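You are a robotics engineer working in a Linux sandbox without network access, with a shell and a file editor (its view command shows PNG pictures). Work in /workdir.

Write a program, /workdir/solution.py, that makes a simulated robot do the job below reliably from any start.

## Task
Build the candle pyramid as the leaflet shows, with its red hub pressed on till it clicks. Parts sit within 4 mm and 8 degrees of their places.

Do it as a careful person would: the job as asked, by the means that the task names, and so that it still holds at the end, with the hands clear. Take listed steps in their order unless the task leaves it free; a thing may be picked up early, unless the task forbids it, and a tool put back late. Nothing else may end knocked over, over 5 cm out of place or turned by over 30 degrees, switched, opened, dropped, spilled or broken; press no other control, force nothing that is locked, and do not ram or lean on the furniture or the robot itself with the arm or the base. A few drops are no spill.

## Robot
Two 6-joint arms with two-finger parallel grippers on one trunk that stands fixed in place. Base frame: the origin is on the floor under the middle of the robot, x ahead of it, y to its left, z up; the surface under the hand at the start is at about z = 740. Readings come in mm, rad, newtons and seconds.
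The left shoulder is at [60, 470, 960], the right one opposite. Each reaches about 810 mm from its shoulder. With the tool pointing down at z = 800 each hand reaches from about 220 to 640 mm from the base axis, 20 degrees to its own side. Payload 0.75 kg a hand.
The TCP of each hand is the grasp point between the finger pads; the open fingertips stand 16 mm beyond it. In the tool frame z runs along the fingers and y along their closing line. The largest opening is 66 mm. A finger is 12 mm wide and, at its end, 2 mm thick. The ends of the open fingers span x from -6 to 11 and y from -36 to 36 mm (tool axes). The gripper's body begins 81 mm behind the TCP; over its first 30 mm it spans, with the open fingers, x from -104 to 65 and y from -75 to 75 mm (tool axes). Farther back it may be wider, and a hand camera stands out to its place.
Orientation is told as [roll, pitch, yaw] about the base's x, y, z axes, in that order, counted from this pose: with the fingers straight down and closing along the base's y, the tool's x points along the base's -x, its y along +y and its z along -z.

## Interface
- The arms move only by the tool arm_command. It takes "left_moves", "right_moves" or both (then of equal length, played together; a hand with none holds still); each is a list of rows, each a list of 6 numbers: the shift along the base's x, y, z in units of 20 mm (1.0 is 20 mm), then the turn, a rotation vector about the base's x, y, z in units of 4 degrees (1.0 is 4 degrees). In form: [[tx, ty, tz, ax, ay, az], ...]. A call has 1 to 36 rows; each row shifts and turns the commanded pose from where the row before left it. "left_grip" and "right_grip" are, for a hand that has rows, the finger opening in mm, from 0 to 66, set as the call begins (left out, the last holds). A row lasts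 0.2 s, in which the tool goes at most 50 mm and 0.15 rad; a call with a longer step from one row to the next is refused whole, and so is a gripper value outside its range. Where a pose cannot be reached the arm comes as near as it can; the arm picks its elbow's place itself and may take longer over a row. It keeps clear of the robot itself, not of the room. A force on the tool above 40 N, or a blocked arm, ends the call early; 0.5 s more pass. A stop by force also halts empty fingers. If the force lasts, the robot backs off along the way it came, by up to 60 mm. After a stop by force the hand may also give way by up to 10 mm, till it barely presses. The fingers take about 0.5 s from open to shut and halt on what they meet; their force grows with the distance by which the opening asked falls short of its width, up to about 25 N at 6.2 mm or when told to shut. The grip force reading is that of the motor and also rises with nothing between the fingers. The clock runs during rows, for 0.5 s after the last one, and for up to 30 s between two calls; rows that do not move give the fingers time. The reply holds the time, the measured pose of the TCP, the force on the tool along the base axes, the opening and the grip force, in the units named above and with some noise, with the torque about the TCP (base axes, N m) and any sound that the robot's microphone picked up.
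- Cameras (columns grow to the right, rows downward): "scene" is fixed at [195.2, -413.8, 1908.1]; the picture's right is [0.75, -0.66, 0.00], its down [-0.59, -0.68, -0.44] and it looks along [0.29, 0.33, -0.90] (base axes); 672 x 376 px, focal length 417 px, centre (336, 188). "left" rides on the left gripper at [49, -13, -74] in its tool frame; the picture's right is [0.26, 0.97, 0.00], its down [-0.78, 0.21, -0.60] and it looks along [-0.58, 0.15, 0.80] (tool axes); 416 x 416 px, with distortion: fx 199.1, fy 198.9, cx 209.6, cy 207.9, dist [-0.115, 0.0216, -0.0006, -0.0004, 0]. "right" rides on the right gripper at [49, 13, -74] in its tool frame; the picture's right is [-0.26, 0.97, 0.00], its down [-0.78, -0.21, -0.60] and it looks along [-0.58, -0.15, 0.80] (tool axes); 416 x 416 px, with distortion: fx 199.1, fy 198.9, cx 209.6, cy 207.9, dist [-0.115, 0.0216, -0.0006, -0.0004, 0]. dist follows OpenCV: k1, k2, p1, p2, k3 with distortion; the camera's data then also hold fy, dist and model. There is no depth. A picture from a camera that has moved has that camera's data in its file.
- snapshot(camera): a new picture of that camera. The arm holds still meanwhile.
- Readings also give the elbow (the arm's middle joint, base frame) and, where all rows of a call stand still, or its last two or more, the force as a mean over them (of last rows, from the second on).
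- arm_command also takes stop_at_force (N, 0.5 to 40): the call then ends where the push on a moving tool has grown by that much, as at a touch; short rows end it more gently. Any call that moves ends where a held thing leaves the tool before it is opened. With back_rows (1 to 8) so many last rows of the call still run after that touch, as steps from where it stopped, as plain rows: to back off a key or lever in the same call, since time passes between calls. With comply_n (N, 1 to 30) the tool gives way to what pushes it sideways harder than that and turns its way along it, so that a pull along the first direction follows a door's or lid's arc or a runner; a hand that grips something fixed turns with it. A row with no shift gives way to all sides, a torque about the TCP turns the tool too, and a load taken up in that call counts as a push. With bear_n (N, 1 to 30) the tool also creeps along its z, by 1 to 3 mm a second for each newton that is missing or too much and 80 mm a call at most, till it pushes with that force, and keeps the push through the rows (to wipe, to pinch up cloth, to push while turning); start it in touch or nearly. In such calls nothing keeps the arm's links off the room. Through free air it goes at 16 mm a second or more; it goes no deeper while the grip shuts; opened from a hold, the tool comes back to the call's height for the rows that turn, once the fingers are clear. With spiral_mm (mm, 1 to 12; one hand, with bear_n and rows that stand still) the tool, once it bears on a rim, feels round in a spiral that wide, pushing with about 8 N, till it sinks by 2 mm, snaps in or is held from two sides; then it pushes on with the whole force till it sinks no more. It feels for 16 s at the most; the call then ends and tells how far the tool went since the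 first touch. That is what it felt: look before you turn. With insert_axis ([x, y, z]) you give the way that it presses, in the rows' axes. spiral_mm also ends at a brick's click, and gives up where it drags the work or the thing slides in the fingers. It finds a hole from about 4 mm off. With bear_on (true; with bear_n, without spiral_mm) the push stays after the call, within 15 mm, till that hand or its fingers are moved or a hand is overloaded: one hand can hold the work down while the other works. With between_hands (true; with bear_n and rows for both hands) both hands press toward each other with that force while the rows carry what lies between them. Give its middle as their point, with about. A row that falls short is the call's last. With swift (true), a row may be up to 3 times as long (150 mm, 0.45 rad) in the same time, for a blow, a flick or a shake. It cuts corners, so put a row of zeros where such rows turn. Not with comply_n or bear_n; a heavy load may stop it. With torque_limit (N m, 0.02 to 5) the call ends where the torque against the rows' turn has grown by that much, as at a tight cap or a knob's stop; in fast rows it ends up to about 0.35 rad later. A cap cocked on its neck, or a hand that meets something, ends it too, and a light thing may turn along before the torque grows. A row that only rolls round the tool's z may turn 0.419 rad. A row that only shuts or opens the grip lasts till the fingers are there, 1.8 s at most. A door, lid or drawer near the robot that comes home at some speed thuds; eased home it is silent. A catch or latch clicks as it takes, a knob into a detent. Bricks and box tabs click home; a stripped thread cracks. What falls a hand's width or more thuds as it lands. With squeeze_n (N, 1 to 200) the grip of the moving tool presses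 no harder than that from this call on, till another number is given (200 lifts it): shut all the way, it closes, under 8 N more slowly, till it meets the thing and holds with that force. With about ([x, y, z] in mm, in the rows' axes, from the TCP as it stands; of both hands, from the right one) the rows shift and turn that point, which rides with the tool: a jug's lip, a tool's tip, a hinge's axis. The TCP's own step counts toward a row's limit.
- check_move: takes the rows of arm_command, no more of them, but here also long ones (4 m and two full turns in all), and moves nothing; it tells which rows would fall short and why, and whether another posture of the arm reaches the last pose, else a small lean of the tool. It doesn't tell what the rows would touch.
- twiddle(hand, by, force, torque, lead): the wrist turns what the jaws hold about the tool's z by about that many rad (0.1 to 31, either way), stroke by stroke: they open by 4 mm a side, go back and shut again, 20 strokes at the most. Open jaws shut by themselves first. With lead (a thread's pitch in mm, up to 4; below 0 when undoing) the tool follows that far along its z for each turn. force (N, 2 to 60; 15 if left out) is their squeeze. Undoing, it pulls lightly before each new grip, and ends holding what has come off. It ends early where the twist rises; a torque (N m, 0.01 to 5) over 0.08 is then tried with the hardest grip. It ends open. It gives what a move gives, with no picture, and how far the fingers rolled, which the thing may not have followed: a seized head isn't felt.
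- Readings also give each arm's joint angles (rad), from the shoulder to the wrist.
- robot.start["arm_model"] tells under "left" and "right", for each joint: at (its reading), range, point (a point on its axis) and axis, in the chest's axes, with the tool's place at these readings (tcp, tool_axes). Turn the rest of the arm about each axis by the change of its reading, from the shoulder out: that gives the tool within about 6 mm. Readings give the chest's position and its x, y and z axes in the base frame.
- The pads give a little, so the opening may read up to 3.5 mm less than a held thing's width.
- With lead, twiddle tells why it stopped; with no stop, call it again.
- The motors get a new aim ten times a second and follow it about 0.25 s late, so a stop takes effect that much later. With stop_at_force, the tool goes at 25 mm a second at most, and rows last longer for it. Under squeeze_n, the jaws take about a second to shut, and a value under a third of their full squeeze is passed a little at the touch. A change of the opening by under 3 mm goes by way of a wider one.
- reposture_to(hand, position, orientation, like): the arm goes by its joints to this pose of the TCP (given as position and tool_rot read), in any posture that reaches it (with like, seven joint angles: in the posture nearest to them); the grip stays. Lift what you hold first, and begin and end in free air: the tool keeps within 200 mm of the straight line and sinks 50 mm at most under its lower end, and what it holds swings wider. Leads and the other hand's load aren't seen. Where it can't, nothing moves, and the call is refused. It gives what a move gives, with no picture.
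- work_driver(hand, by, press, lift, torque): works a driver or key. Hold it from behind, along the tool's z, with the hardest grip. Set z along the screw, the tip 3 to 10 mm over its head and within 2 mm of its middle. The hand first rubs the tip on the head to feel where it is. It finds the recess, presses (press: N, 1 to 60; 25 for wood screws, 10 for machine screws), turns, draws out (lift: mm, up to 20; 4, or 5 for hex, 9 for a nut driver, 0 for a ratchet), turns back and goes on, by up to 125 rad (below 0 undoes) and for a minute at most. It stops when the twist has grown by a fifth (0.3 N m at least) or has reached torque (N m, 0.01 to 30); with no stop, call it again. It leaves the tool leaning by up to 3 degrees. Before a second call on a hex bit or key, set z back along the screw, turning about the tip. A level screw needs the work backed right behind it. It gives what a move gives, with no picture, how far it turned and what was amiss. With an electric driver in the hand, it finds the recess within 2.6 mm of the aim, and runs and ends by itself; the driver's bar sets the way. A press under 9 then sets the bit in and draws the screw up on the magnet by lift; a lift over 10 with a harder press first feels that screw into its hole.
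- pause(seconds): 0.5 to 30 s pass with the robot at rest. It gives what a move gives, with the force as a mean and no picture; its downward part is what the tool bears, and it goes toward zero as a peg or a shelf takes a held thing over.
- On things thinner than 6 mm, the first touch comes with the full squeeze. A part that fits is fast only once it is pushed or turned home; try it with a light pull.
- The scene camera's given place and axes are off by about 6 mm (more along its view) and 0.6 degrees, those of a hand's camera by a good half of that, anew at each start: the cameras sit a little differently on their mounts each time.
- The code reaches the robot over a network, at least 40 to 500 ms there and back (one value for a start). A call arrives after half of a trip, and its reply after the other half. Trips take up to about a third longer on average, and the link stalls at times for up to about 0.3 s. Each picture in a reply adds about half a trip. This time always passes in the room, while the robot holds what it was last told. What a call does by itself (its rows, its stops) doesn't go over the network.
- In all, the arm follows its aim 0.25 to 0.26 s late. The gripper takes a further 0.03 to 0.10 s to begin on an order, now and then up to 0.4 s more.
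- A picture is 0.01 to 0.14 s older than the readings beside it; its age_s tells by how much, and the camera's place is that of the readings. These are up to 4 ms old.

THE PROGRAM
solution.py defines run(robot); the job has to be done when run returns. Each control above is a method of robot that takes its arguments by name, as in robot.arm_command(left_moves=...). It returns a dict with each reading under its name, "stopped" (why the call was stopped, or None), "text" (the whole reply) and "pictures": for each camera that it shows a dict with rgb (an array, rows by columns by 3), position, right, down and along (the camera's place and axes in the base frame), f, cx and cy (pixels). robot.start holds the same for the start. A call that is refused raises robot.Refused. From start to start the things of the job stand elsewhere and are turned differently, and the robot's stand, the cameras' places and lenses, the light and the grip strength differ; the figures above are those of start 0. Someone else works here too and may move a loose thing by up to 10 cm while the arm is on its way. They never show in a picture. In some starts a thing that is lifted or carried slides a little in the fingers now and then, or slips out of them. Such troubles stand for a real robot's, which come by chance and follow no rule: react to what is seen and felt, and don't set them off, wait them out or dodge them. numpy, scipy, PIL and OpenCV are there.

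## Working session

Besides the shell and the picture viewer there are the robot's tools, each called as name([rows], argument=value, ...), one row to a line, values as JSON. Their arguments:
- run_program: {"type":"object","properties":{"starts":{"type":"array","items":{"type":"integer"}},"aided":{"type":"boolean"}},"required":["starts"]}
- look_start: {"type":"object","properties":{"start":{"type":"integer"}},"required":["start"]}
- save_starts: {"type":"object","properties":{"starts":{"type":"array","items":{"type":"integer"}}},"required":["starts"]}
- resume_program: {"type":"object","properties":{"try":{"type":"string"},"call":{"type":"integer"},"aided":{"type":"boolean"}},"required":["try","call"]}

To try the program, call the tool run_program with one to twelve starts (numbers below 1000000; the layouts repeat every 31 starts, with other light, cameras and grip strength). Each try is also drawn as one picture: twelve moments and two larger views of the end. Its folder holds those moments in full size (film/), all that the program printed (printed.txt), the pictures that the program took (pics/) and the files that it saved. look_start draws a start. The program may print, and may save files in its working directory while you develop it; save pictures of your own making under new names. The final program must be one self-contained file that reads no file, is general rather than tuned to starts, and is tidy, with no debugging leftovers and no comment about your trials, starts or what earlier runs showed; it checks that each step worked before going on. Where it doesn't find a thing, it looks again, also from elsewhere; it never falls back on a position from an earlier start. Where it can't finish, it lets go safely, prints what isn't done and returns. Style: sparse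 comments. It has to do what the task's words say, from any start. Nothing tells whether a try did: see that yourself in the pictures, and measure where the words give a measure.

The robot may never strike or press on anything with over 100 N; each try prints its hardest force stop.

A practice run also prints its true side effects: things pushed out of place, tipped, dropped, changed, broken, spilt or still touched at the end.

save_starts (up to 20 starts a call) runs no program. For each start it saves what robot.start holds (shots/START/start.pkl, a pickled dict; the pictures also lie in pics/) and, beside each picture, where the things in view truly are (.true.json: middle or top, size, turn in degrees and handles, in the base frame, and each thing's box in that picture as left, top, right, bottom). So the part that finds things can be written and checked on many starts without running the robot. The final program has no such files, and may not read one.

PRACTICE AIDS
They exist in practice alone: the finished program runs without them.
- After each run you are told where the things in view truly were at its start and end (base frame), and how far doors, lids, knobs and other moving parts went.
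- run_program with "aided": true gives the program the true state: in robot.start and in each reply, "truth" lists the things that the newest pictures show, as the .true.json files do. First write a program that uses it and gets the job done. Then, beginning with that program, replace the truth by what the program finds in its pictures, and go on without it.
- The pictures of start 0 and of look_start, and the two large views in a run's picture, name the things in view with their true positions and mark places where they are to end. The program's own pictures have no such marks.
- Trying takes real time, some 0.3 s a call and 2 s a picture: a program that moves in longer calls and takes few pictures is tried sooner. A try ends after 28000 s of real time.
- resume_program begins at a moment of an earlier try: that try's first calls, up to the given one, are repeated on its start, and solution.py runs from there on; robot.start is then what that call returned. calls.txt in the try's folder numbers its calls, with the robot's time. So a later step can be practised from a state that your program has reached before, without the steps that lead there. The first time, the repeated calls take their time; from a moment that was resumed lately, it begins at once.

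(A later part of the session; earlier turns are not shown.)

```bash
cd /workdir; cat src/d_vision.py src/e_filter.py
```

```text
# ---------------------------------------------------------------- pictures

LEVELS = 40
# Clusters of each material: weight, then mean and spread of colour_features, with the table taken as white.
COLOURS = [
    (TABLE, 0.21, (0.04, -0.08, -0.53), (0.07, 0.07, 0.25)),
    (TABLE, 0.77, (0.00, 0.01, -0.04), (0.06, 0.06, 0.18)),
    (WOOD, 0.26, (1.23, -1.11, -1.19), (0.11, 0.19, 0.33)),
    (WOOD, 0.52, (1.05, -0.85, -0.57), (0.09, 0.12, 0.23)),
    (WOOD, 0.22, (0.73, -0.46, -0.23), (0.18, 0.18, 0.23)),
    (BRASS, 0.23, (1.64, -1.80, -1.86), (0.34, 0.46, 0.18)),
    (BRASS, 0.30, (1.13, -2.61, -1.52), (0.19, 0.42, 0.17)),
    (BRASS, 0.29, (0.81, -2.05, -1.01), (0.12, 0.42, 0.23)),
    (BRASS, 0.18, (0.42, -1.11, -0.23), (0.18, 0.40, 0.30)),
    (CREAM, 0.07, (0.56, -0.99, -0.99), (0.13, 0.22, 0.47)),
    (CREAM, 0.17, (0.38, -0.74, -0.19), (0.07, 0.10, 0.21)),
    (CREAM, 0.22, (0.25, -0.57, 0.09), (0.06, 0.10, 0.14)),
    (CREAM, 0.45, (0.14, -0.37, 0.30), (0.07, 0.11, 0.14)),
    (CREAM, 0.10, (0.02, -0.24, 0.41), (0.10, 0.13, 0.12)),
    (RED, 0.48, (3.42, -0.49, -1.60), (0.28, 0.20, 0.25)),
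    (RED, 0.21, (2.91, -0.80, -1.32), (0.50, 0.40, 0.27)),
    (RED, 0.22, (2.58, -0.20, -0.70), (0.33, 0.10, 0.23)),
    (RED, 0.09, (0.85, -0.19, -0.04), (0.47, 0.29, 0.29)),
    (GREEN, 0.12, (-0.31, -0.39, -2.52), (0.21, 0.25, 0.17)),
    (GREEN, 0.20, (-1.24, -1.39, -1.90), (0.35, 0.27, 0.26)),
    (GREEN, 0.29, (-1.53, -1.30, -1.13), (0.13, 0.11, 0.22)),
    (GREEN, 0.22, (-1.20, -1.01, -0.88), (0.14, 0.13, 0.26)),
    (GREEN, 0.17, (-0.66, -0.54, -0.64), (0.25, 0.21, 0.44)),
    (RACK, 0.75, (0.87, -0.76, -1.18), (0.14, 0.18, 0.37)),
    (RACK, 0.25, (0.54, -0.35, -0.62), (0.15, 0.15, 0.30)),
    (BLACK, 0.55, (0.19, -0.19, -1.99), (0.11, 0.13, 0.32)),
    (BLACK, 0.45, (0.07, -0.01, -1.69), (0.09, 0.11, 0.57)),
    (PALE, 1.00, (0.00, 0.10, 0.45), (0.06, 0.06, 0.15)),
]


def colour_features(balanced):
    r, g, b = np.moveaxis(np.log(balanced + 0.06), -1, 0)
    return np.stack([2 * (r - g), 2 * (b - g), (r + g + b) / 3], -1)


def material_table():
    """How likely each material is for each white-balanced colour."""
    axis = ((np.arange(LEVELS) + 0.5) / LEVELS) ** 2 * 2.8
    x = colour_features(np.stack(np.meshgrid(axis, axis, axis, indexing="ij"), -1).reshape(-1, 3))
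    table = np.zeros((len(x), ANY), np.float32)
    for material, weight, mean, spread in COLOURS:
        table[:, material] += weight * (1 + (((x - mean) / spread) ** 2).sum(1) / 6) ** -4.5 / np.prod(spread)
    table /= table.sum(1, keepdims=True)
    table[:, DARK] = table[:, BLACK]
    return table


class Picture:
    materials = material_table()

    def __init__(self, name, data):
        self.name = name
        self.rgb = np.asarray(data["rgb"])[..., :3].astype(np.float32)
        self.size = np.array(self.rgb.shape[1::-1])
        self.f = vec(data["f"], data.get("fy", data["f"]))
        self.c = vec(data["cx"], data["cy"]) + PIXEL_ORIGIN
        self.dist = np.array(data.get("dist", [0] * 5), float)
        u, _, vt = np.linalg.svd(np.array([data["right"], data["down"], data["along"]], float).T)
        self.told = self.pose = Pose(data["position"], u @ vt)
        self.white = vec(130, 130, 130)

    def pixels(self, flat):
        """From points of the ideal image plane to pixels."""
        k1, k2, p1, p2, k3 = self.dist
        x, y = flat[..., 0], flat[..., 1]
        r2 = x * x + y * y
        gain = 1 + r2 * (k1 + r2 * (k2 + r2 * k3))
        return np.stack([x * gain + 2 * p1 * x * y + p2 * (r2 + 2 * x * x),
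                         y * gain + 2 * p2 * x * y + p1 * (r2 + 2 * y * y)], -1) * self.f + self.c

    def project(self, points):
        local = self.pose.local(points)
        return self.pixels(np.clip(local[..., :2] / np.maximum(local[..., 2:], 1), -3, 3))

    def inside(self, uv, margin=3):
        return ((uv > margin) & (uv < self.size - 1 - margin)).all(-1)

    def rays_flat(self, flat):
        d = np.concatenate([flat, np.ones((len(flat), 1))], 1)
        return d / norm(d, axis=1, keepdims=True) @ self.pose.R.T

    def rays(self, uv):
        uv = np.asarray(uv, float).reshape(-1, 2)
        flat = (uv - self.c) / self.f
        for _ in range(12 if self.dist.any() else 0):
            flat = flat + (uv - self.pixels(flat)) / self.f
        return self.rays_flat(flat)

    def on_plane(self, uv, z):
        d = self.rays(uv)
        return self.pose.p + d * ((z - self.pose.p[2]) / np.minimum(d[:, 2:], -1e-3))

    def sample(self, uv):
        uv = uv.astype(np.float32)
        return cv2.remap(self.rgb, uv[..., 0], uv[..., 1], cv2.INTER_CUBIC, borderMode=cv2.BORDER_REPLICATE)

    def table_colour(self):
        grid = np.stack(np.meshgrid(np.arange(240, 680, 12), np.arange(-580, 580, 12), [TABLE_Z]), -1).reshape(-1, 3)
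        uv = self.project(grid)
        u, v = uv[self.inside(uv)].astype(int).T
        rgb = self.rgb[v, u]
        grey = rgb[(rgb.min(1) > 0.68 * rgb.max(1)) & (rgb[:, 1] > 60) & (rgb[:, 1] < 215)]
        if len(grey) < 150:
            return None
        return np.median(grey / grey[:, 1:2], 0) * np.percentile(grey[:, 1], 65)

    def classify(self, rgb):
        """Index into the table of materials."""
        k = (np.sqrt(np.maximum(rgb, 0) / (2.8 * self.white).astype(np.float32)) * LEVELS).astype(int)
        k = np.minimum(k, LEVELS - 1)
        return (k[..., 0] * LEVELS + k[..., 1]) * LEVELS + k[..., 2]

    def codes(self):
        return self.classify(self.rgb)

    def chance(self, material):
        return Picture.materials[:, material][self.codes]

    def lookup(self, image, points, outside=0.0):
        """Values of an image of this size where the points appear."""
        uv = self.project(points).astype(np.float32).reshape(-1, points.shape[-2], 2)
        return np.concatenate([cv2.remap(image, part, None, cv2.INTER_LINEAR, borderValue=outside)
                               for part in np.split(uv, range(30000, len(uv), 30000))]).reshape(points.shape[:-1])

    def coarse_rays(self):
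        """Rays in the camera's axes, for every third pixel."""
        return self.rays(np.stack(np.meshgrid(*[np.arange(1, n, 3) for n in self.size]), -1)) @ self.pose.R

    def owners(self, scene):
        """For every third pixel, the index of the solid that it shows, or -1."""
        return cast(scene, self.pose.p, self.coarse_rays @ self.pose.R.T)[1].reshape((self.size[1] + 1) // 3, -1)


class Outline:
    """The visible borders between materials on one solid of a scene, as the picture should show them."""

    def __init__(self, pic, scene, index, spacing=3.0):
        shape, pose = scene[index]
        eye = pose.local(pic.pose.p)
        step = [spacing * max(norm(piece.centre - eye), 60) / pic.f[0] for piece in shape.pieces]
        edges = [piece.edges(eye, s) for piece, s in zip(shape.pieces, step)]
        points, tangents = (np.concatenate(part) for part in zip(*edges))
        to_camera = pic.pose.inv() * pose
        local, along = to_camera(points), tangents @ to_camera.R.T
        flat = local[:, :2] / np.maximum(local[:, 2:], 1)
        keep = (local[:, 2] > 15) & pic.inside(pic.pixels(flat), 5)
        points, local, along, flat = points[keep], local[keep], along[keep], flat[keep]
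        along = along[:, :2] - flat * along[:, 2:]
        normals = along[:, ::-1] * (1, -1) / (norm(along, axis=1, keepdims=True) + 1e-12)
        probes = flat + normals * vec(-1.3, -0.25, 0.25, 1.3)[:, None, None] / pic.f[0]
        depth, owner, material = (a.reshape(4, -1) for a in cast(scene, pic.pose.p, pic.rays_flat(probes.reshape(-1, 2))))
        distance = norm(local, axis=1)
        own = (owner[1:3] == index) & (np.abs(depth[1:3] - distance) < 4 + 0.02 * distance)
        flip = own[1] & (~own[0] | (material[1] == DARK))
        normals[flip] *= -1
        material[:, flip], owner[:, flip], depth[:, flip] = material[::-1, flip], owner[::-1, flip], depth[::-1, flip]
        plain = (material[2] == material[3]) & (material[0] != material[2]) & ((material[0] == material[1]) | (owner[0] != index))
        in_front = (depth[2] > distance - 4 - 0.02 * distance) & (material[2] != BLACK) & (material[0] != BLACK)
        keep = own.any(0) & np.where(material[1] == BLACK, (owner[2] < 0) & (owner[3] < 0), (material[1] != material[2]) & plain & in_front)
        self.points, self.flat, self.normals = points[keep], flat[keep], normals[keep]
        self.inner, self.outer = material[1, keep], material[2, keep]
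        self.offsets, self.strength = np.zeros((2, 2, len(self.points)))

    def search(self, pic, reach):
        """Looks along each normal for such a border; keeps the two best places."""
        n = len(self.points)
        if not n:
            return
        reach = int(np.ceil(2 * reach))
        t = np.arange(-reach - 6, reach + 7) / 2
        side = self.normals[:, ::-1] * (1, -1) / pic.f[0]
        line = self.flat[:, None] + self.normals[:, None] * t[:, None] / pic.f[0]
        rgb = (pic.sample(pic.pixels(line + 0.6 * side[:, None])) + pic.sample(pic.pixels(line - 0.6 * side[:, None]))) / 2
        codes = pic.classify(rgb)
        inner = Picture.materials[codes, self.inner[:, None]]
        known = (self.outer != ANY)[:, None]
        outer = np.where(known, Picture.materials[codes, np.minimum(self.outer, ANY - 1)[:, None]], 1 - inner)
        m = 2 * reach + 1
        before = np.maximum(inner[:, 2:2 + m], inner[:, 4:4 + m])
        after = np.maximum(outer[:, 8:8 + m], outer[:, 10:10 + m])
        leaves = 1 - np.minimum(inner[:, 8:8 + m], inner[:, 10:10 + m])
        light = rgb.mean(2) + 8
        darker = np.clip(3 - 3 * np.minimum(light[:, 8:8 + m], light[:, 10:10 + m]) / light[:, 3:3 + m], 0, 1)
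        hole = self.outer == DARK
        self.unlit = (light[:, reach + 2:reach + 11].max(1) < 0.36 * pic.white.mean()) & (self.inner != BLACK)
        after[hole] = leaves[hole] = darker[hole]
        colour = rgb / pic.white.astype(np.float32)
        colour = colour - 0.6 * colour.mean(2, keepdims=True)
        slope = norm(colour[:, 2:] - colour[:, :-2], axis=2)
        low, mid, high = slope[:, 4:4 + m], slope[:, 5:5 + m], slope[:, 6:6 + m]
        score = np.minimum(mid / 0.06, 1) * np.sqrt(before * (0.7 * after + 0.3 * leaves)) * (mid >= low) * (mid > high)
        score = score * (0.75 + 0.25 * mid / (mid.max(1, keepdims=True) + 1e-6))
        rows = np.arange(n)
        for k in range(2):
            best = score.argmax(1)
            a, b, c = low[rows, best], mid[rows, best], high[rows, best]
            self.offsets[k] = t[best + 6] + np.clip(0.25 * (c - a) / np.maximum(2 * b - a - c, 1e-6), -0.3, 0.3)
            self.strength[k] = score[rows, best]
            score[rows, best] = 0
        self.strength[self.strength < 0.25] = 0

    def misfit(self, camera, pose, f, scale):
        """Residuals in pixels, their weights, and their slopes for a twist of the solid about its origin."""
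        arms = self.points @ pose.R.T
        local = camera.local(arms + pose.p)
        z = np.maximum(local[:, 2:], 5)
        flat = local[:, :2] / z
        both = ((flat - self.flat) * self.normals).sum(1) * f - self.offsets
        fit = self.strength / (1 + (both / scale) ** 2) ** 2
        pick = fit[1] > fit[0]
        g = np.concatenate([self.normals, -(self.normals * flat).sum(1, keepdims=True)], 1) * f / z @ camera.R.T
        return np.where(pick, both[1], both[0]), fit.max(0), np.concatenate([g, np.cross(arms, g)], 1)

    def slide(self, pic, reach):
        """Coarse search: the shift in the picture at which the outline best encloses its colours."""
        reach = int(reach)
        pad, side = reach + 8, 2 * reach + 1
        score = np.zeros((side, side), np.float32)
        plain = np.flatnonzero(self.inner != DARK)
        plain = plain[::1 + len(plain) // 120]
        for material in set(self.inner[plain]):
            chance = np.pad(cv2.GaussianBlur(pic.chance(material), (0, 0), 1.2), pad, mode="edge")
            some = plain[self.inner[plain] == material]
            for way in (-1, 1):
                for u, v in pic.pixels(self.flat[some] + way * 2.2 * self.normals[some] / pic.f[0]).round().astype(int) + 8:
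                    score -= way * chance[v:v + side, u:u + side]
        steps = np.arange(-reach, reach + 1)
        score = score / max(len(plain), 1) - 0.12 * (steps ** 2 + steps[:, None] ** 2) / reach ** 2
        shift = steps[list(np.unravel_index(score.argmax(), score.shape)[::-1])]
        uv = pic.pixels(self.flat)
        moved = pic.rays(uv + shift) @ pic.pose.R
        self.offsets = np.tile(((moved[:, :2] / moved[:, 2:] - self.flat) * self.normals).sum(1) * pic.f[0], (2, 1))
        self.strength = np.ones_like(self.offsets)


class Fit:
    """One solid of a scene fitted to a picture; `spread` is the covariance of its pose relative to the camera."""

    def __init__(self, pic, scene, index, spread):
        scene = list(scene)
        shape, start = scene[index]
        self.pose, self.count, self.support = start, 0, 0.0
        outline = Outline(pic, scene, index)
        if len(outline.points) < 8:
            return
        slopes = outline.misfit(pic.pose, start, pic.f[0], 1)[2]
        self.doubt = doubt = np.sqrt(((slopes @ spread) * slopes).sum(1).mean())
        stages = [None, 7, 4, 2] if doubt > 2.5 else [6, 3, 2] if doubt > 1.2 else [3, 2]
        prior, drawn = np.linalg.inv(spread), start
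        for reach in stages:
            if norm(self.pose(shape.corners[::5]) - drawn(shape.corners[::5]), axis=1).max() > 0.8:
                scene[index], drawn = (shape, self.pose), self.pose
                outline = Outline(pic, scene, index)
                if len(outline.points) < 8:
                    return
            if reach:
                outline.search(pic, reach)
            else:
                outline.slide(pic, min(4.5 * doubt, 70))
            for k in range(4 if reach else 2):
                r, w, slopes = outline.misfit(pic.pose, self.pose, pic.f[0], max(0.8, reach / (1.2 + k)) if reach else 200)
                w = w * (4 / max(1, reach - 2) if reach else 0.05)
                # Blur and lighting widen or narrow a whole outline a little; that offset is left free.
                common, total = slopes.T @ w, w.sum() + 30
                self.weight = slopes.T * w @ slopes - np.outer(common, common) / total
                self.pull = common * (w @ r) / total - slopes.T @ (w * r)
                step = np.linalg.solve(self.weight + prior, self.pull - prior @ start.twist_to(self.pose))
                self.pose, self.pull = self.pose.moved(step), self.pull - self.weight @ step
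        borne_out = (w > 0) & (np.abs(r) < 1)
        self.outline, self.count = outline, int((borne_out | ~outline.unlit).sum())
        self.support = borne_out.sum() / max(self.count, 0.6 * len(r))

    @property
    def evidence(self):
        """How much the picture speaks for (above 0) or against the solid being here."""
        return (self.support - 0.62) * np.clip((self.count - 10) / 30, 0, 1)


# ---------------------------------------------------------------- what is known

def variances(mm, degrees):
    return np.diag(np.concatenate([np.broadcast_to(mm, 3), np.broadcast_to(degrees, 3) * DEG]) ** 2)


class Filter:
    """The joint covariance of all nodes."""

    def __init__(self):
        self.nodes, self.cov = [], np.zeros((0, 0))

    def add(self, node, cov):
        n = len(self.cov)
        self.cov = np.pad(self.cov, (0, len(cov)))
        self.cov[n:, n:] = cov
        self.nodes.append(node)
        return slice(n, len(self.cov))

    def relative(self, camera, node):
        return node.slopes() - lever(node.pose.p - camera.pose.p) @ camera.slopes()

    def spread(self, camera, node):
        slopes = self.relative(camera, node)
        return slopes @ self.cov @ slopes.T

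    def update(self, camera, node, fit):
        seen_from, done = camera.pose, np.zeros(len(self.cov))
        ray = fit.pose(node.shape.centre) - seen_from.p
        floor = variances(0.1 + 0.0005 * norm(ray), 0.1)
        floor[:3, :3] += np.outer(ray, ray) * 0.003 ** 2
        to_origin = lever(fit.pose.p - seen_from.p - ray)
        soften = np.linalg.inv(np.eye(6) + fit.weight @ to_origin @ floor @ to_origin.T)
        weight, pull = soften @ fit.weight, soften @ fit.pull
        for _ in range(3):
            back = seen_from * camera.pose.inv()
            slopes = in_axes(back.R) @ self.relative(camera, node)
            gap = (back * node.pose).twist_to(fit.pose) + slopes @ done
            gain = self.cov @ slopes.T @ np.linalg.inv(np.eye(6) + weight @ slopes @ self.cov @ slopes.T)
            change = gain @ (weight @ gap + pull) - done
            done += change
            for other in self.nodes:
                other.correct(change[other.index])
            if np.abs(slopes[3:] @ change).max() < 0.003:
                break
        self.cov -= gain @ weight @ slopes @ self.cov
        self.cov = (self.cov + self.cov.T) / 2


class Node:
    """Something whose pose relative to its parent is estimated."""

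    def __init__(self, known, local, cov, parent=None):
        self.known, self.local, self.parent = known, local, parent
        self.index = known.add(self, cov)

    @property
    def pose(self):
        return self.parent.pose * self.local if self.parent else self.local

    def own_slopes(self):
        return np.eye(6)

    def slopes(self):
        if self.parent:
            R = self.parent.pose.R
            slopes = lever(R @ self.local.p) @ self.parent.slopes()
        else:
            R, slopes = np.eye(3), np.zeros((6, len(self.known.cov)))
        slopes[:, self.index] += in_axes(R) @ self.own_slopes()
        return slopes

    def correct(self, change):
        self.local = self.local.moved(change)

    def loosen(self, cov):
        self.known.cov[self.index, self.index] += cov

    def put(self, parent, local, cov):
        self.parent, self.local = parent, local
        self.known.cov[self.index], self.known.cov[:, self.index] = 0, 0
        self.loosen(cov)


# ---------------------------------------------------------------- the arms

JOINT_LOW = vec(-3.0, -1.75, 0.45, -2.95, 0.25, -2.95)
JOINT_HIGH = vec(3.0, 1.17, 3.0, 2.95, 2.12, 2.95)
UPPER_ARM, FOREARM, HAND = vec(59.55, 0, 300), 300.0, 199.8
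DOWN = np.diag([-1.0, 1, -1])
MOUNTS = {"left": Pose((48.85, -13.1, -73.3), rot(vec(-31.13, -23.98, 72.5) * DEG)),
          "right": Pose((48.2, 12.6, -74.1), rot(vec(-25.68, -33.38, 100.85) * DEG))}


def tool_axes(azimuth, tilt, roll=0.0):
    """The tool leaning from straight down toward an azimuth; with no roll its camera is on the lower side."""
    return rot_z(azimuth) @ rot_y(-np.asarray(tilt)) @ rot_z(roll) @ DOWN


class Arm(Node):
    """The tool's true pose: the read joint angles plus offsets, on a stand of its own, plus a small drift."""
    DRIFT = variances(0.8, 0.15)

    def __init__(self, known, name, reading):
        self.name, self.sign = name, -1 if name == "left" else 1
        self.shoulder = vec(60, -470 * self.sign, 960)
        self.offsets, self.drift = np.zeros(6), np.zeros(6)
        self.q = self.joints_in(reading)
        cov = np.diag(np.concatenate([(vec(1, 1.2, 1.2, 2.5, 2.5, 2.5) * DEG) ** 2, np.diag(self.DRIFT)]))
        super().__init__(known, None, cov, Node(known, Pose(self.shoulder), variances(5, 0.35)))
        self.camera = Node(known, MOUNTS[name], variances(3, 0.35), self)
        self.held = None
        # The command leads each joint by its sag, and by its friction in the direction of travel.
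        self.sag, self.friction = vec(0, -0.004, -0.015, 0, 0, 0), vec(0.005, 0.014, 0.008, 0.002, 0.003, 0.002)
        self.lead_cov = np.tile(np.diag([0.008, 0.002]) ** 2, (3, 1, 1))
        self.aim, self.way = self.q + self.sag, np.zeros(6)
        self.command = Pose(self.read_pose(self.aim).p, DOWN)
        self.read(reading)

    def links(self, q):
        """Joint frames, elbow, wrist and tool, from the shoulder."""
        q = np.moveaxis(q, -1, 0)
        frames = [rot_z(self.sign * q[0])]
        for axis, angle in ((1, q[1]), (1, q[2]), (2, self.sign * q[3]), (1, q[4]), (2, self.sign * q[5])):
            frames.append(frames[-1] @ spin(axis, angle))
        elbow = frames[1] @ UPPER_ARM
        wrist = elbow + frames[2][..., 2] * FOREARM
        return frames, elbow, wrist, Pose(wrist + frames[5][..., 2] * HAND, frames[5])

    def read_pose(self, q):
        return self.links(q)[3].shifted(self.shoulder)

    def inverse(self, pose):
        x, y, z = np.moveaxis(pose.p - pose.R[..., 2] * HAND - self.shoulder, -1, 0)
        r, upper, kink = np.hypot(x, y), norm(UPPER_ARM), np.arctan2(UPPER_ARM[0], UPPER_ARM[2])
        bend = np.arccos(np.clip((r * r + z * z - upper ** 2 - FOREARM ** 2) / (2 * upper * FOREARM), -1, 1))
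        swing = np.arctan2(y, x)
        lean = np.arctan2(r, z) - np.arctan2(FOREARM * np.sin(bend), upper + FOREARM * np.cos(bend)) - kink
        M = (rot_z(swing) @ rot_y(lean + bend + kink)).swapaxes(-1, -2) @ pose.R
        return np.stack([self.sign * swing, lean, bend + kink, self.sign * np.arctan2(M[..., 1, 2], M[..., 0, 2]),
                         np.arccos(np.clip(M[..., 2, 2], -1, 1)), self.sign * np.arctan2(M[..., 2, 1], -M[..., 2, 0])], -1)

    def solve(self, pose):
        """The joint readings at which the tool truly has this pose."""
        return self.inverse((self.parent.pose.inv() * pose).moved(-self.drift).shifted(self.shoulder)) - self.offsets

    def pose_at(self, q):
        return self.parent.pose * self.links(q + self.offsets)[3].moved(self.drift)

    def joints_in(self, reading):
        return np.delete(reading[self.name + "_joint angles"], 2)

    def read(self, reading):
        q = self.joints_in(reading)
        keep = np.exp(-norm(q - self.q) - 0.05 * (q != self.q).any())
        rows, cov = slice(self.index.start + 6, self.index.stop), self.known.cov
        cov[rows] *= keep
        cov[:, rows] *= keep
        cov[rows, rows] += (1.003 - keep ** 2) * self.DRIFT
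        self.q, self.drift = q, self.drift * keep
        self.width, self.force = reading[self.name + "_width"], np.array(reading[self.name + "_wrist_force"])
        self.correct(np.zeros(12))

    def correct(self, change):
        self.offsets, self.drift = self.offsets + change[:6], self.drift + change[6:]
        self.local = self.links(self.q + self.offsets)[3].moved(self.drift)

    def own_slopes(self):
        frames, elbow, wrist, tool = self.links(self.q + self.offsets)
        axes = np.array([R[:, k] * (self.sign if k == 2 else 1) for R, k in zip(frames, (2, 1, 1, 2, 1, 2))])
        pivots = np.array([0 * elbow, 0 * elbow, elbow, wrist, wrist, wrist])
        return np.hstack([np.hstack([np.cross(axes, tool.p - pivots), axes]).T, np.eye(6)])

    @property
    def shape(self):
        return fingers(self.width)

    def solids(self, viewer):
        """What this arm, its fingers aside, hides from a camera."""
        frames, elbow, _, _ = self.links(self.q + self.offsets)
        solids = [(hand_body(self.width), self.pose)]
        if viewer != self.name:
            solids += [(CAMERA_BODY, self.pose), (UPPER_LINK, self.parent.pose * Pose(R=frames[1])),
                       (LOWER_LINK, self.parent.pose * Pose(elbow, frames[2]))]
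        return solids

    def balls(self, q, width, load=None):
        """Centres and radii of balls that cover the arm, the hand and its load (shape, pose in the tool)."""
        _, elbow, wrist, tool = self.links(q + self.offsets)
        hand = hand_balls(width)
        if load:
            skin = load[1](load[0].skin)
            hand = np.vstack([hand, np.hstack([skin, np.ones((len(skin), 1))])])
        upper, fore = np.linspace(0.7, 1, 3)[:, None], np.linspace(0.15, 1, 7)[:, None]
        centres = np.concatenate([elbow[:, None] * upper, elbow[:, None] + (wrist - elbow)[:, None] * fore, tool(hand[:, :3])], 1)
        return self.parent.pose(centres), np.concatenate([[55] * 3, [44] * 7, hand[:, 3]])

    def settled(self):
        """Joint angles that give the read place of the tool, or of the part it holds, at the commanded wrist angles.

        The robot solves a command's position exactly but its orientation only roughly, so the readings of single
        joints say little about their lag.
        """
        q = self.aim - self.sag - self.way * self.friction
        tip = self.held.local.p if self.held else np.zeros(3)
        slopes = lever(self.local.R @ tip)[:3] @ self.own_slopes()[:, :3]
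        for _ in range(2):
            q[:3] += np.linalg.solve(slopes, self.read_pose(self.q)(tip) - self.read_pose(q)(tip))
        return q

    def rows(self, path):
        """Command rows that take the joints along a path of readings."""
        rows, at = [], self.settled()
        for q in path:
            way = np.sign(q - at) * (np.abs(q - at) > 0.0008)
            at = np.where(way != 0, q, at)
            self.aim = np.where(way != 0, q + self.sag + way * self.friction, self.aim)
            self.way = np.where(way != 0, way, self.way)
            twist = self.command.twist_to(self.read_pose(self.aim))
            count = int(max(norm(twist[:3]) / 48, norm(twist[3:]) / 0.145)) + 1
            rows += [twist / count / np.repeat([20, 4 * DEG], 3)] * count
            self.command = self.command.moved(twist)
        return rows

    def learn_lead(self, before):
        """After a free move: corrects the large joints' sag and friction by where they came to rest."""
        now = self.settled()
        travel = norm((now - before)[1:5])
        for j, cov in enumerate(self.lead_cov):
            cov += np.diag([0.0008 ** 2 + (0.012 * travel) ** 2, 0.0002 ** 2 + (0.002 * travel) ** 2])
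            beyond = self.aim[j] - now[j] - self.sag[j]
            moved = (now[j] - before[j]) * self.way[j] > 0.003
            if moved or abs(beyond) > self.friction[j]:
                slope = vec(1, self.way[j] if moved else np.sign(beyond))
                gain = cov @ slope / (slope @ cov @ slope + 0.0015 ** 2)
                change = gain * (beyond - slope[1] * self.friction[j])
                self.sag[j], self.friction[j] = self.sag[j] + change[0], np.clip(self.friction[j] + change[1], 0.001, 0.025)
                cov -= np.outer(gain, slope @ cov)
```

```bash
cd /workdir; cat src/f_detect.py src/g_world.py
```

```text
# ---------------------------------------------------------------- finding things

TABLE_AREA = vec(170, -780), vec(830, 660)


class Rest:
    """One way in which a kind of thing rests on the table, with a template to look for it."""

    def __init__(self, kind, shape, material, key, turn=None, lift=0.0, period=360, play=(0.3, 0.3), rare=False):
        self.kind, self.shape, self.material, self.period, self.rare = kind, shape, material, period * DEG, rare
        R = np.eye(3) if turn is None else turn
        key = R @ vec(*key)
        self.pose = Pose((-key[0], -key[1], lift - (shape.corners @ R[2]).min()), R)
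        self.cov = variances((7, 7, play[0]), (play[1], play[1], 10))
        self.height = TABLE_Z + self.pose.p[2] + key[2]
        self.top = TABLE_Z + self.pose(shape.corners)[:, 2].max()

    @functools.cache
    def template(self, slant):
        """Outline points, outward normals and materials, as seen from +x at this angle from above."""
        R = tool_axes(np.pi, slant)
        centre = self.pose(self.shape.centre)
        view = Picture("", dict(rgb=np.zeros((600, 600, 3)), f=1000, cx=300, cy=300, position=centre - 1000 * R[:, 2],
                                right=R[:, 0], down=R[:, 1], along=R[:, 2]))
        outline = Outline(view, [(self.shape, self.pose)], 0)
        rim = np.flatnonzero(outline.outer == ANY)
        rim = rim[np.linspace(0, len(rim) - 1, 32).astype(int)]
        return self.pose(outline.points[rim]), outline.normals[rim] @ R[:, :2].T, outline.inner[rim]

    def match(self, pic, maps, spots, yaws, slant):
        """The best of these placings as rows (x, y, yaw, score)."""
        points, normals, materials = self.template(slant)
        probe = np.clip(self.shape.radius / 18, 4, 9)
        for stride, keep in ((4, 2500), (1, 400)):
            poses, score = Pose(spots, rot_z(yaws)), 0
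            for m in set(materials[::stride]):
                some = np.flatnonzero(materials[::stride] == m) * stride
                inner, outer = (pic.lookup(maps(m), poses(points[some] + way * probe * normals[some]), 0.3) for way in (-1, 1))
                score = score + (inner - outer).sum(1) * stride / len(points)
            best = np.argsort(-score)[:keep]
            spots, yaws, score = spots[best], yaws[best], score[best]
        return np.column_stack([spots[:, :2], yaws, score])

    def candidates(self, pic, maps, count):
        """The likeliest poses, given a map of each material."""
        v, u = np.nonzero(maps(self.material) > 0.5)
        spots = pic.on_plane(np.stack([u, v], 1), self.height)
        spots = spots[((spots[:, :2] > TABLE_AREA[0]) & (spots[:, :2] < TABLE_AREA[1])).all(1)]
        spots = spots[norm(spots - pic.pose.p, axis=1) < pic.f[0] * (2 + self.shape.radius / 80 + 2 * (pic.name == "scene"))]
        grain = 3.5 + self.shape.radius / 40
        spots = spots[np.unique((spots[:, 0] // grain) * 1000 + spots[:, 1] // grain, return_index=True)[1]] * (1, 1, 0) + EZ * TABLE_Z
        if not len(spots):
            return []
        if self.period:
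            yaws = np.arange(-self.period / 2, self.period / 2, min(12 * DEG, 9 / self.shape.radius))
            rows = self.match(pic, maps, np.repeat(spots, len(yaws), 0), np.tile(yaws, len(spots)), 0.0)
        else:
            x, y, z = (pic.pose.p - spots).T
            slants = np.minimum(np.arctan2(np.hypot(x, y), z - self.shape.centre[2]) // 0.3, 3) * 0.3 + 0.15
            rows = np.vstack([self.match(pic, maps, spots[slants == s], np.arctan2(y, x)[slants == s], s) for s in set(slants)])
        found = []
        while len(found) < count and rows[:, 3].max() > 0.28:
            x, y, yaw, score = rows[rows[:, 3].argmax()]
            found.append((score, self, Pose((x, y, TABLE_Z), rot_z(yaw)) * self.pose))
            alike = np.abs(wrap(rows[:, 2] - yaw, self.period or 1e-9)) < 0.7
            rows[alike & (norm(rows[:, :2] - (x, y), axis=1) < min(0.4 * self.shape.radius + 6, 25)), 3] = 0
        return found

    def phased(self, pic, pose):
        """Turns a round part about its axis until its holes and cups lie where the picture lacks its own colour."""
        if self.kind not in ("base", "turntable", "hub"):
            return pose
        marks = [piece.centre + 0.6 * (piece.corners() - piece.centre) for piece in self.shape.pieces if norm(piece.centre[:2]) > 10]
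        turned = pose * Pose(R=rot_z(np.arange(0, 120, 3) * DEG))
        own = pic.chance(self.material) * np.minimum(pic.rgb.mean(2) / pic.white.mean(), 1).astype(np.float32)
        return turned[pic.lookup(own, turned(np.concatenate(marks)), 0.5).sum(1).argmin()]


RESTS = [
    Rest("base", BASE, WOOD, (0, 45, 20), period=0),
    Rest("leaflet", LEAFLET, PALE, (10, 0, 18), period=30, play=(1, 0.5)),
    Rest("yoke", YOKE, GREEN, (0, 10, 10), period=120),
    Rest("hub", HUB, RED, (0, 0, 28), period=0),
    Rest("turntable", TURNTABLE, CREAM, (15, 0, 37), period=0, play=(0.5, 1)),
    Rest("turntable", TURNTABLE, CREAM, (0, 20, 37), rot_y(25 * DEG), play=(3, 5)),
    *[Rest("rack", shape, RACK, (0, 12, shape.corners[:, 2].max()), play=(1, 0.3)) for shape in RACKS],
    Rest("pillar", PILLAR, CREAM, (0, 0, 115), lift=14, period=0, play=(0.7, 1)),
    Rest("tree", TREE, GREEN, (0, 0, 30), lift=1, period=0, play=(2, 0.7)),
    Rest("tree", TREE, GREEN, (0, 0, 30), rot_y(103 * DEG), play=(1.5, 4)),
    Rest("candle", CANDLE, RED, (0, 0, 45), lift=4, period=0, play=(1.5, 1)),
    Rest("vane", VANE, CREAM, (80, 0, 4), rot_y(9 * DEG) @ rot_x(-35 * DEG), play=(1, 2)),
    Rest("vane", VANE, CREAM, (80, 0, 4), rot_y(2 * DEG), lift=7, play=(1, 2)),
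]
COUNTS = dict(base=1, leaflet=1, yoke=1, hub=1, turntable=1, rack=3, pillar=3, tree=3, candle=3, vane=6)
LANDMARKS = ("base", "leaflet", "yoke", "hub", "turntable", "rack")


def detect(pic, scene, owners, rests, count, camera_cov):
    """Up to `count` fits of a kind of thing that the scene does not hold yet; `owners` is the scene's image."""
    @functools.cache
    def explained(material):
        alike = {BLACK, PALE, material, {WOOD: RACK, RACK: WOOD}.get(material)}
        return np.array([bool(shape.materials & alike) for shape, _ in scene] + [False])[owners]

    @functools.cache
    def maps(material):
        known = cv2.resize(explained(material).astype(np.float32), tuple(pic.size.tolist())) > 0.2
        return cv2.GaussianBlur(np.where(known, np.float32(0.3), pic.chance(material)), (0, 0), 0.7)

    tried = sorted((c for rest in rests for c in rest.candidates(pic, maps, count + 1)), key=lambda c: -c[0])
    fits = []
    for score, rest, pose in tried[:2 * count + 2]:
        if score > 0.6 * tried[0][0]:
            arm = lever(pose.p - pic.pose.p)
            spread = rest.cov + arm @ camera_cov @ arm.T * np.diag(vec(0, 0, 1, 1, 1, 0))
            fit = Fit(pic, scene + [(rest.shape, rest.phased(pic, pose))], len(scene), spread)
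            fit.rest, fit.start, fit.score = rest, pose, score
            fits.append(fit)
    found, taken = [], np.zeros(owners.shape, bool)
    for fit in sorted(fits, key=lambda fit: -fit.support - 0.3 * fit.score):
        if fit.evidence > 0.02 and len(found) < count:
            mask = pic.owners([(fit.rest.shape, fit.pose)]) == 0
            around = (cv2.dilate(mask.astype(np.uint8), np.ones((5, 5))) > mask) & (owners < 0)
            on_table = fit.rest.kind != "rack" or pic.chance(TABLE)[1::3, 1::3][around].sum() > 0.55 * around.sum()
            if on_table and (mask & ~taken & ~explained(fit.rest.material)).sum() > 0.6 * mask.sum():
                taken |= mask
                found.append(fit)
    return found


# ---------------------------------------------------------------- seeing

ROTOR = ("turntable", "tree", "hub", "vane")


class Body(Node):
    """A thing on the table, in a hand or on the pyramid.  Once lost it stays an obstacle until it is found again."""

    def __init__(self, known, kind):
        super().__init__(known, Pose(), variances(1, 1))
        self.kind, self.shape, self.seat = kind, None, None
        self.trust = -0.1

    @property
    def lost(self):
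        return self.trust < 0

    @property
    def sure(self):
        return self.trust > 0.4


class Eyes:
    """Keeps the filter in step with the robot's readings and pictures."""

    def __init__(self, robot):
        self.robot, self.known = robot, Filter()
        self.arms = {name: Arm(self.known, name, robot.start) for name in HANDS}
        told = Picture("scene", robot.start["pictures"]["scene"]).told
        turn = in_axes(told.R)
        self.cameras = {name: arm.camera for name, arm in self.arms.items()}
        self.cameras["scene"] = Node(self.known, told, turn @ variances((6, 6, 12), 0.6) @ turn.T)
        self.whites = {name: [] for name in self.cameras}
        self.bodies = [Body(self.known, kind) for kind, count in COUNTS.items() for _ in range(count)]
        self.base, self.rotor = self.of_kind("base", "turntable")
        self.thorough = False

    def of_kind(self, *kinds):
        return [body for body in self.bodies if body.kind in kinds]

    def scene(self, viewer, first=None, without=()):
        """The solids that a camera may see, led by one node's."""
        nodes = [body for body in self.bodies if not body.lost and body not in without] + list(self.arms.values())
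        nodes = [first] * bool(first) + [node for node in nodes if node is not first]
        return ([(node.shape, node.pose) for node in nodes] + [(STAND, Pose())]
                + [solid for arm in self.arms.values() for solid in arm.solids(viewer)])

    def develop(self, name, data):
        pic = Picture(name, data)
        pic.pose = self.cameras[name].pose
        white = pic.table_colour()
        if white is not None:
            self.whites[name].append(white)
        if self.whites[name]:
            pic.white = np.median(self.whites[name], 0)
        pic.fits = {}
        return pic

    def fit(self, pic, node, slack):
        return Fit(pic, self.scene(pic.name, node), 0, self.known.spread(self.cameras[pic.name], node) + slack)

    def retrace(self, pic, body, fit):
        """Tries whether a body that fits poorly has slid in the fingers, turned with the rotor or been nudged."""
        mover, tries, slack = body, [body.local], variances(4, 4)
        if isinstance(body.parent, Arm):
            tries += [body.local * Pose((0, 0, way * d)) for d in (4, 9, 15) for way in (-1, 1)]
            tries += [Pose(PAD, rot_y(way * a * DEG)) * Pose(-PAD) * body.local for a in (8, 18, 30) for way in (-1, 1)]
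            slack = variances(2, 3)
        elif body.seat and body.kind in ROTOR:
            mover, slack = self.rotor, variances(1, 2)
            tries = [mover.local * Pose(R=rot_z(way * a * DEG)) for a in (7, 15, 24) for way in (-1, 1)]
        start = best = mover.local
        bar, count = max(fit.support + 0.09, 0.6), fit.count
        for mover.local in tries:
            other = self.fit(pic, body, slack)
            if other.support > bar and other.count > max(0.6 * count, 30):
                fit, best, bar = other, mover.local, other.support
        mover.local = best
        if bar == fit.support:
            mover.loosen(slack + variances(0, (0, 0, 5)) * (mover is self.rotor))
            self.log("retraced", body.kind, start.twist_to(best), body.pose.twist_to(fit.pose), bar)  #DEV
        return fit

    def measure(self, pic, node, slack=variances(0.7, 0.7), moving=False):
        """Fits a body or a hand's fingers to the picture and, if the outline is borne out, learns from it."""
        camera = self.cameras[pic.name]
        fit = self.fit(pic, node, slack)
        if moving and fit.count > 25 and fit.support < 0.75:
            fit = self.retrace(pic, node, fit)
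        pic.fits[node], fit.good = fit, fit.support > 0.52
        if fit.good:
            spread = self.known.spread(camera, node)
            gap = node.pose.twist_to(fit.pose)
            fit.surprise = gap @ np.linalg.solve(np.eye(6) + fit.weight @ (spread + variances(0.3, 0.2)), fit.weight @ gap)
            if fit.surprise > 25 and isinstance(node, Body):
                node.loosen(variances(3, 3))
            self.known.update(camera, node, fit)
            pic.pose = camera.pose
        return fit

    def study(self, pic, bodies=None):
        """Measures the bodies in view, the large ones first, and notes those that are not where they were."""
        if pic.name in self.arms and len(self.whites[pic.name]) < 6:
            self.measure(pic, self.arms[pic.name], variances(0.2, 0.05))
        ranked = []
        for body in self.bodies if bodies is None else bodies:
            if body.shape:
                local = pic.pose.local(body.pose(body.shape.centre))
                size = pic.f[0] * body.shape.radius / norm(local)
                if local[2] + body.shape.radius > 0.5 * norm(local) and size > 14:
                    ranked.append((body.lost, body.kind in ("leaflet", "rack"), -size, len(ranked), body))
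        for *_, body in sorted(ranked):
            if COUNTS[body.kind] > 1 and np.trace(self.known.spread(self.cameras[pic.name], body)[:2, :2]) > 16 ** 2:
                continue
            fit = self.measure(pic, body, moving=bodies is not None and body.kind != "base")
            if not body.parent and (pic.name in self.arms or not 0.25 < fit.support < 0.62):
                body.trust = np.clip(body.trust + fit.evidence, -0.1, 0.8)

    def discover(self, pic, kinds=COUNTS):
        """Looks all over a picture for bodies that are lost, or that fit better than those not yet sure."""
        camera, drawn = self.cameras[pic.name], None
        for kind in kinds:
            unsure = [body for body in self.of_kind(kind) if not body.sure]
            if not unsure:
                continue
            poor = [body for body in unsure if body in pic.fits and pic.fits[body].count > 20 and pic.fits[body].support < 0.75]
            rests = [rest for rest in RESTS if rest.kind == kind and (self.thorough or not rest.rare)]
            slopes, seen_from = camera.slopes(), pic.pose
            scene = self.scene(pic.name, without=poor)
            if drawn != poor:
                owners, drawn = pic.owners(scene), poor
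            for fit in detect(pic, scene, owners, rests, len(unsure), slopes @ self.known.cov @ slopes.T):
                pose = camera.pose * seen_from.inv() * fit.pose
                gaps = {body: norm(body.pose(body.shape.centre) - pose(fit.rest.shape.centre)) if body.shape else 150 for body in unsure}
                body = min(unsure, key=lambda body: body.trust + gaps[body] / 1e4 - 2 * (gaps[body] < 25))
                if fit.evidence > body.trust or body in poor and fit.support > pic.fits[body].support + 0.1:
                    unsure.remove(body)
                    drawn = None
                    level_pose = Pose((*pose.p[:2], fit.start.p[2]), turn_onto(pose.R @ fit.start.R[2], EZ) @ pose.R)
                    body.put(None, level_pose, fit.rest.cov + variances((60, 60, 0), (0, 0, 20)))
                    body.shape, body.trust = fit.rest.shape, fit.evidence
                    fit.pose, fit.good = pose, True
                    self.known.update(camera, body, fit)
                    pic.pose, pic.fits[body] = camera.pose, fit
```

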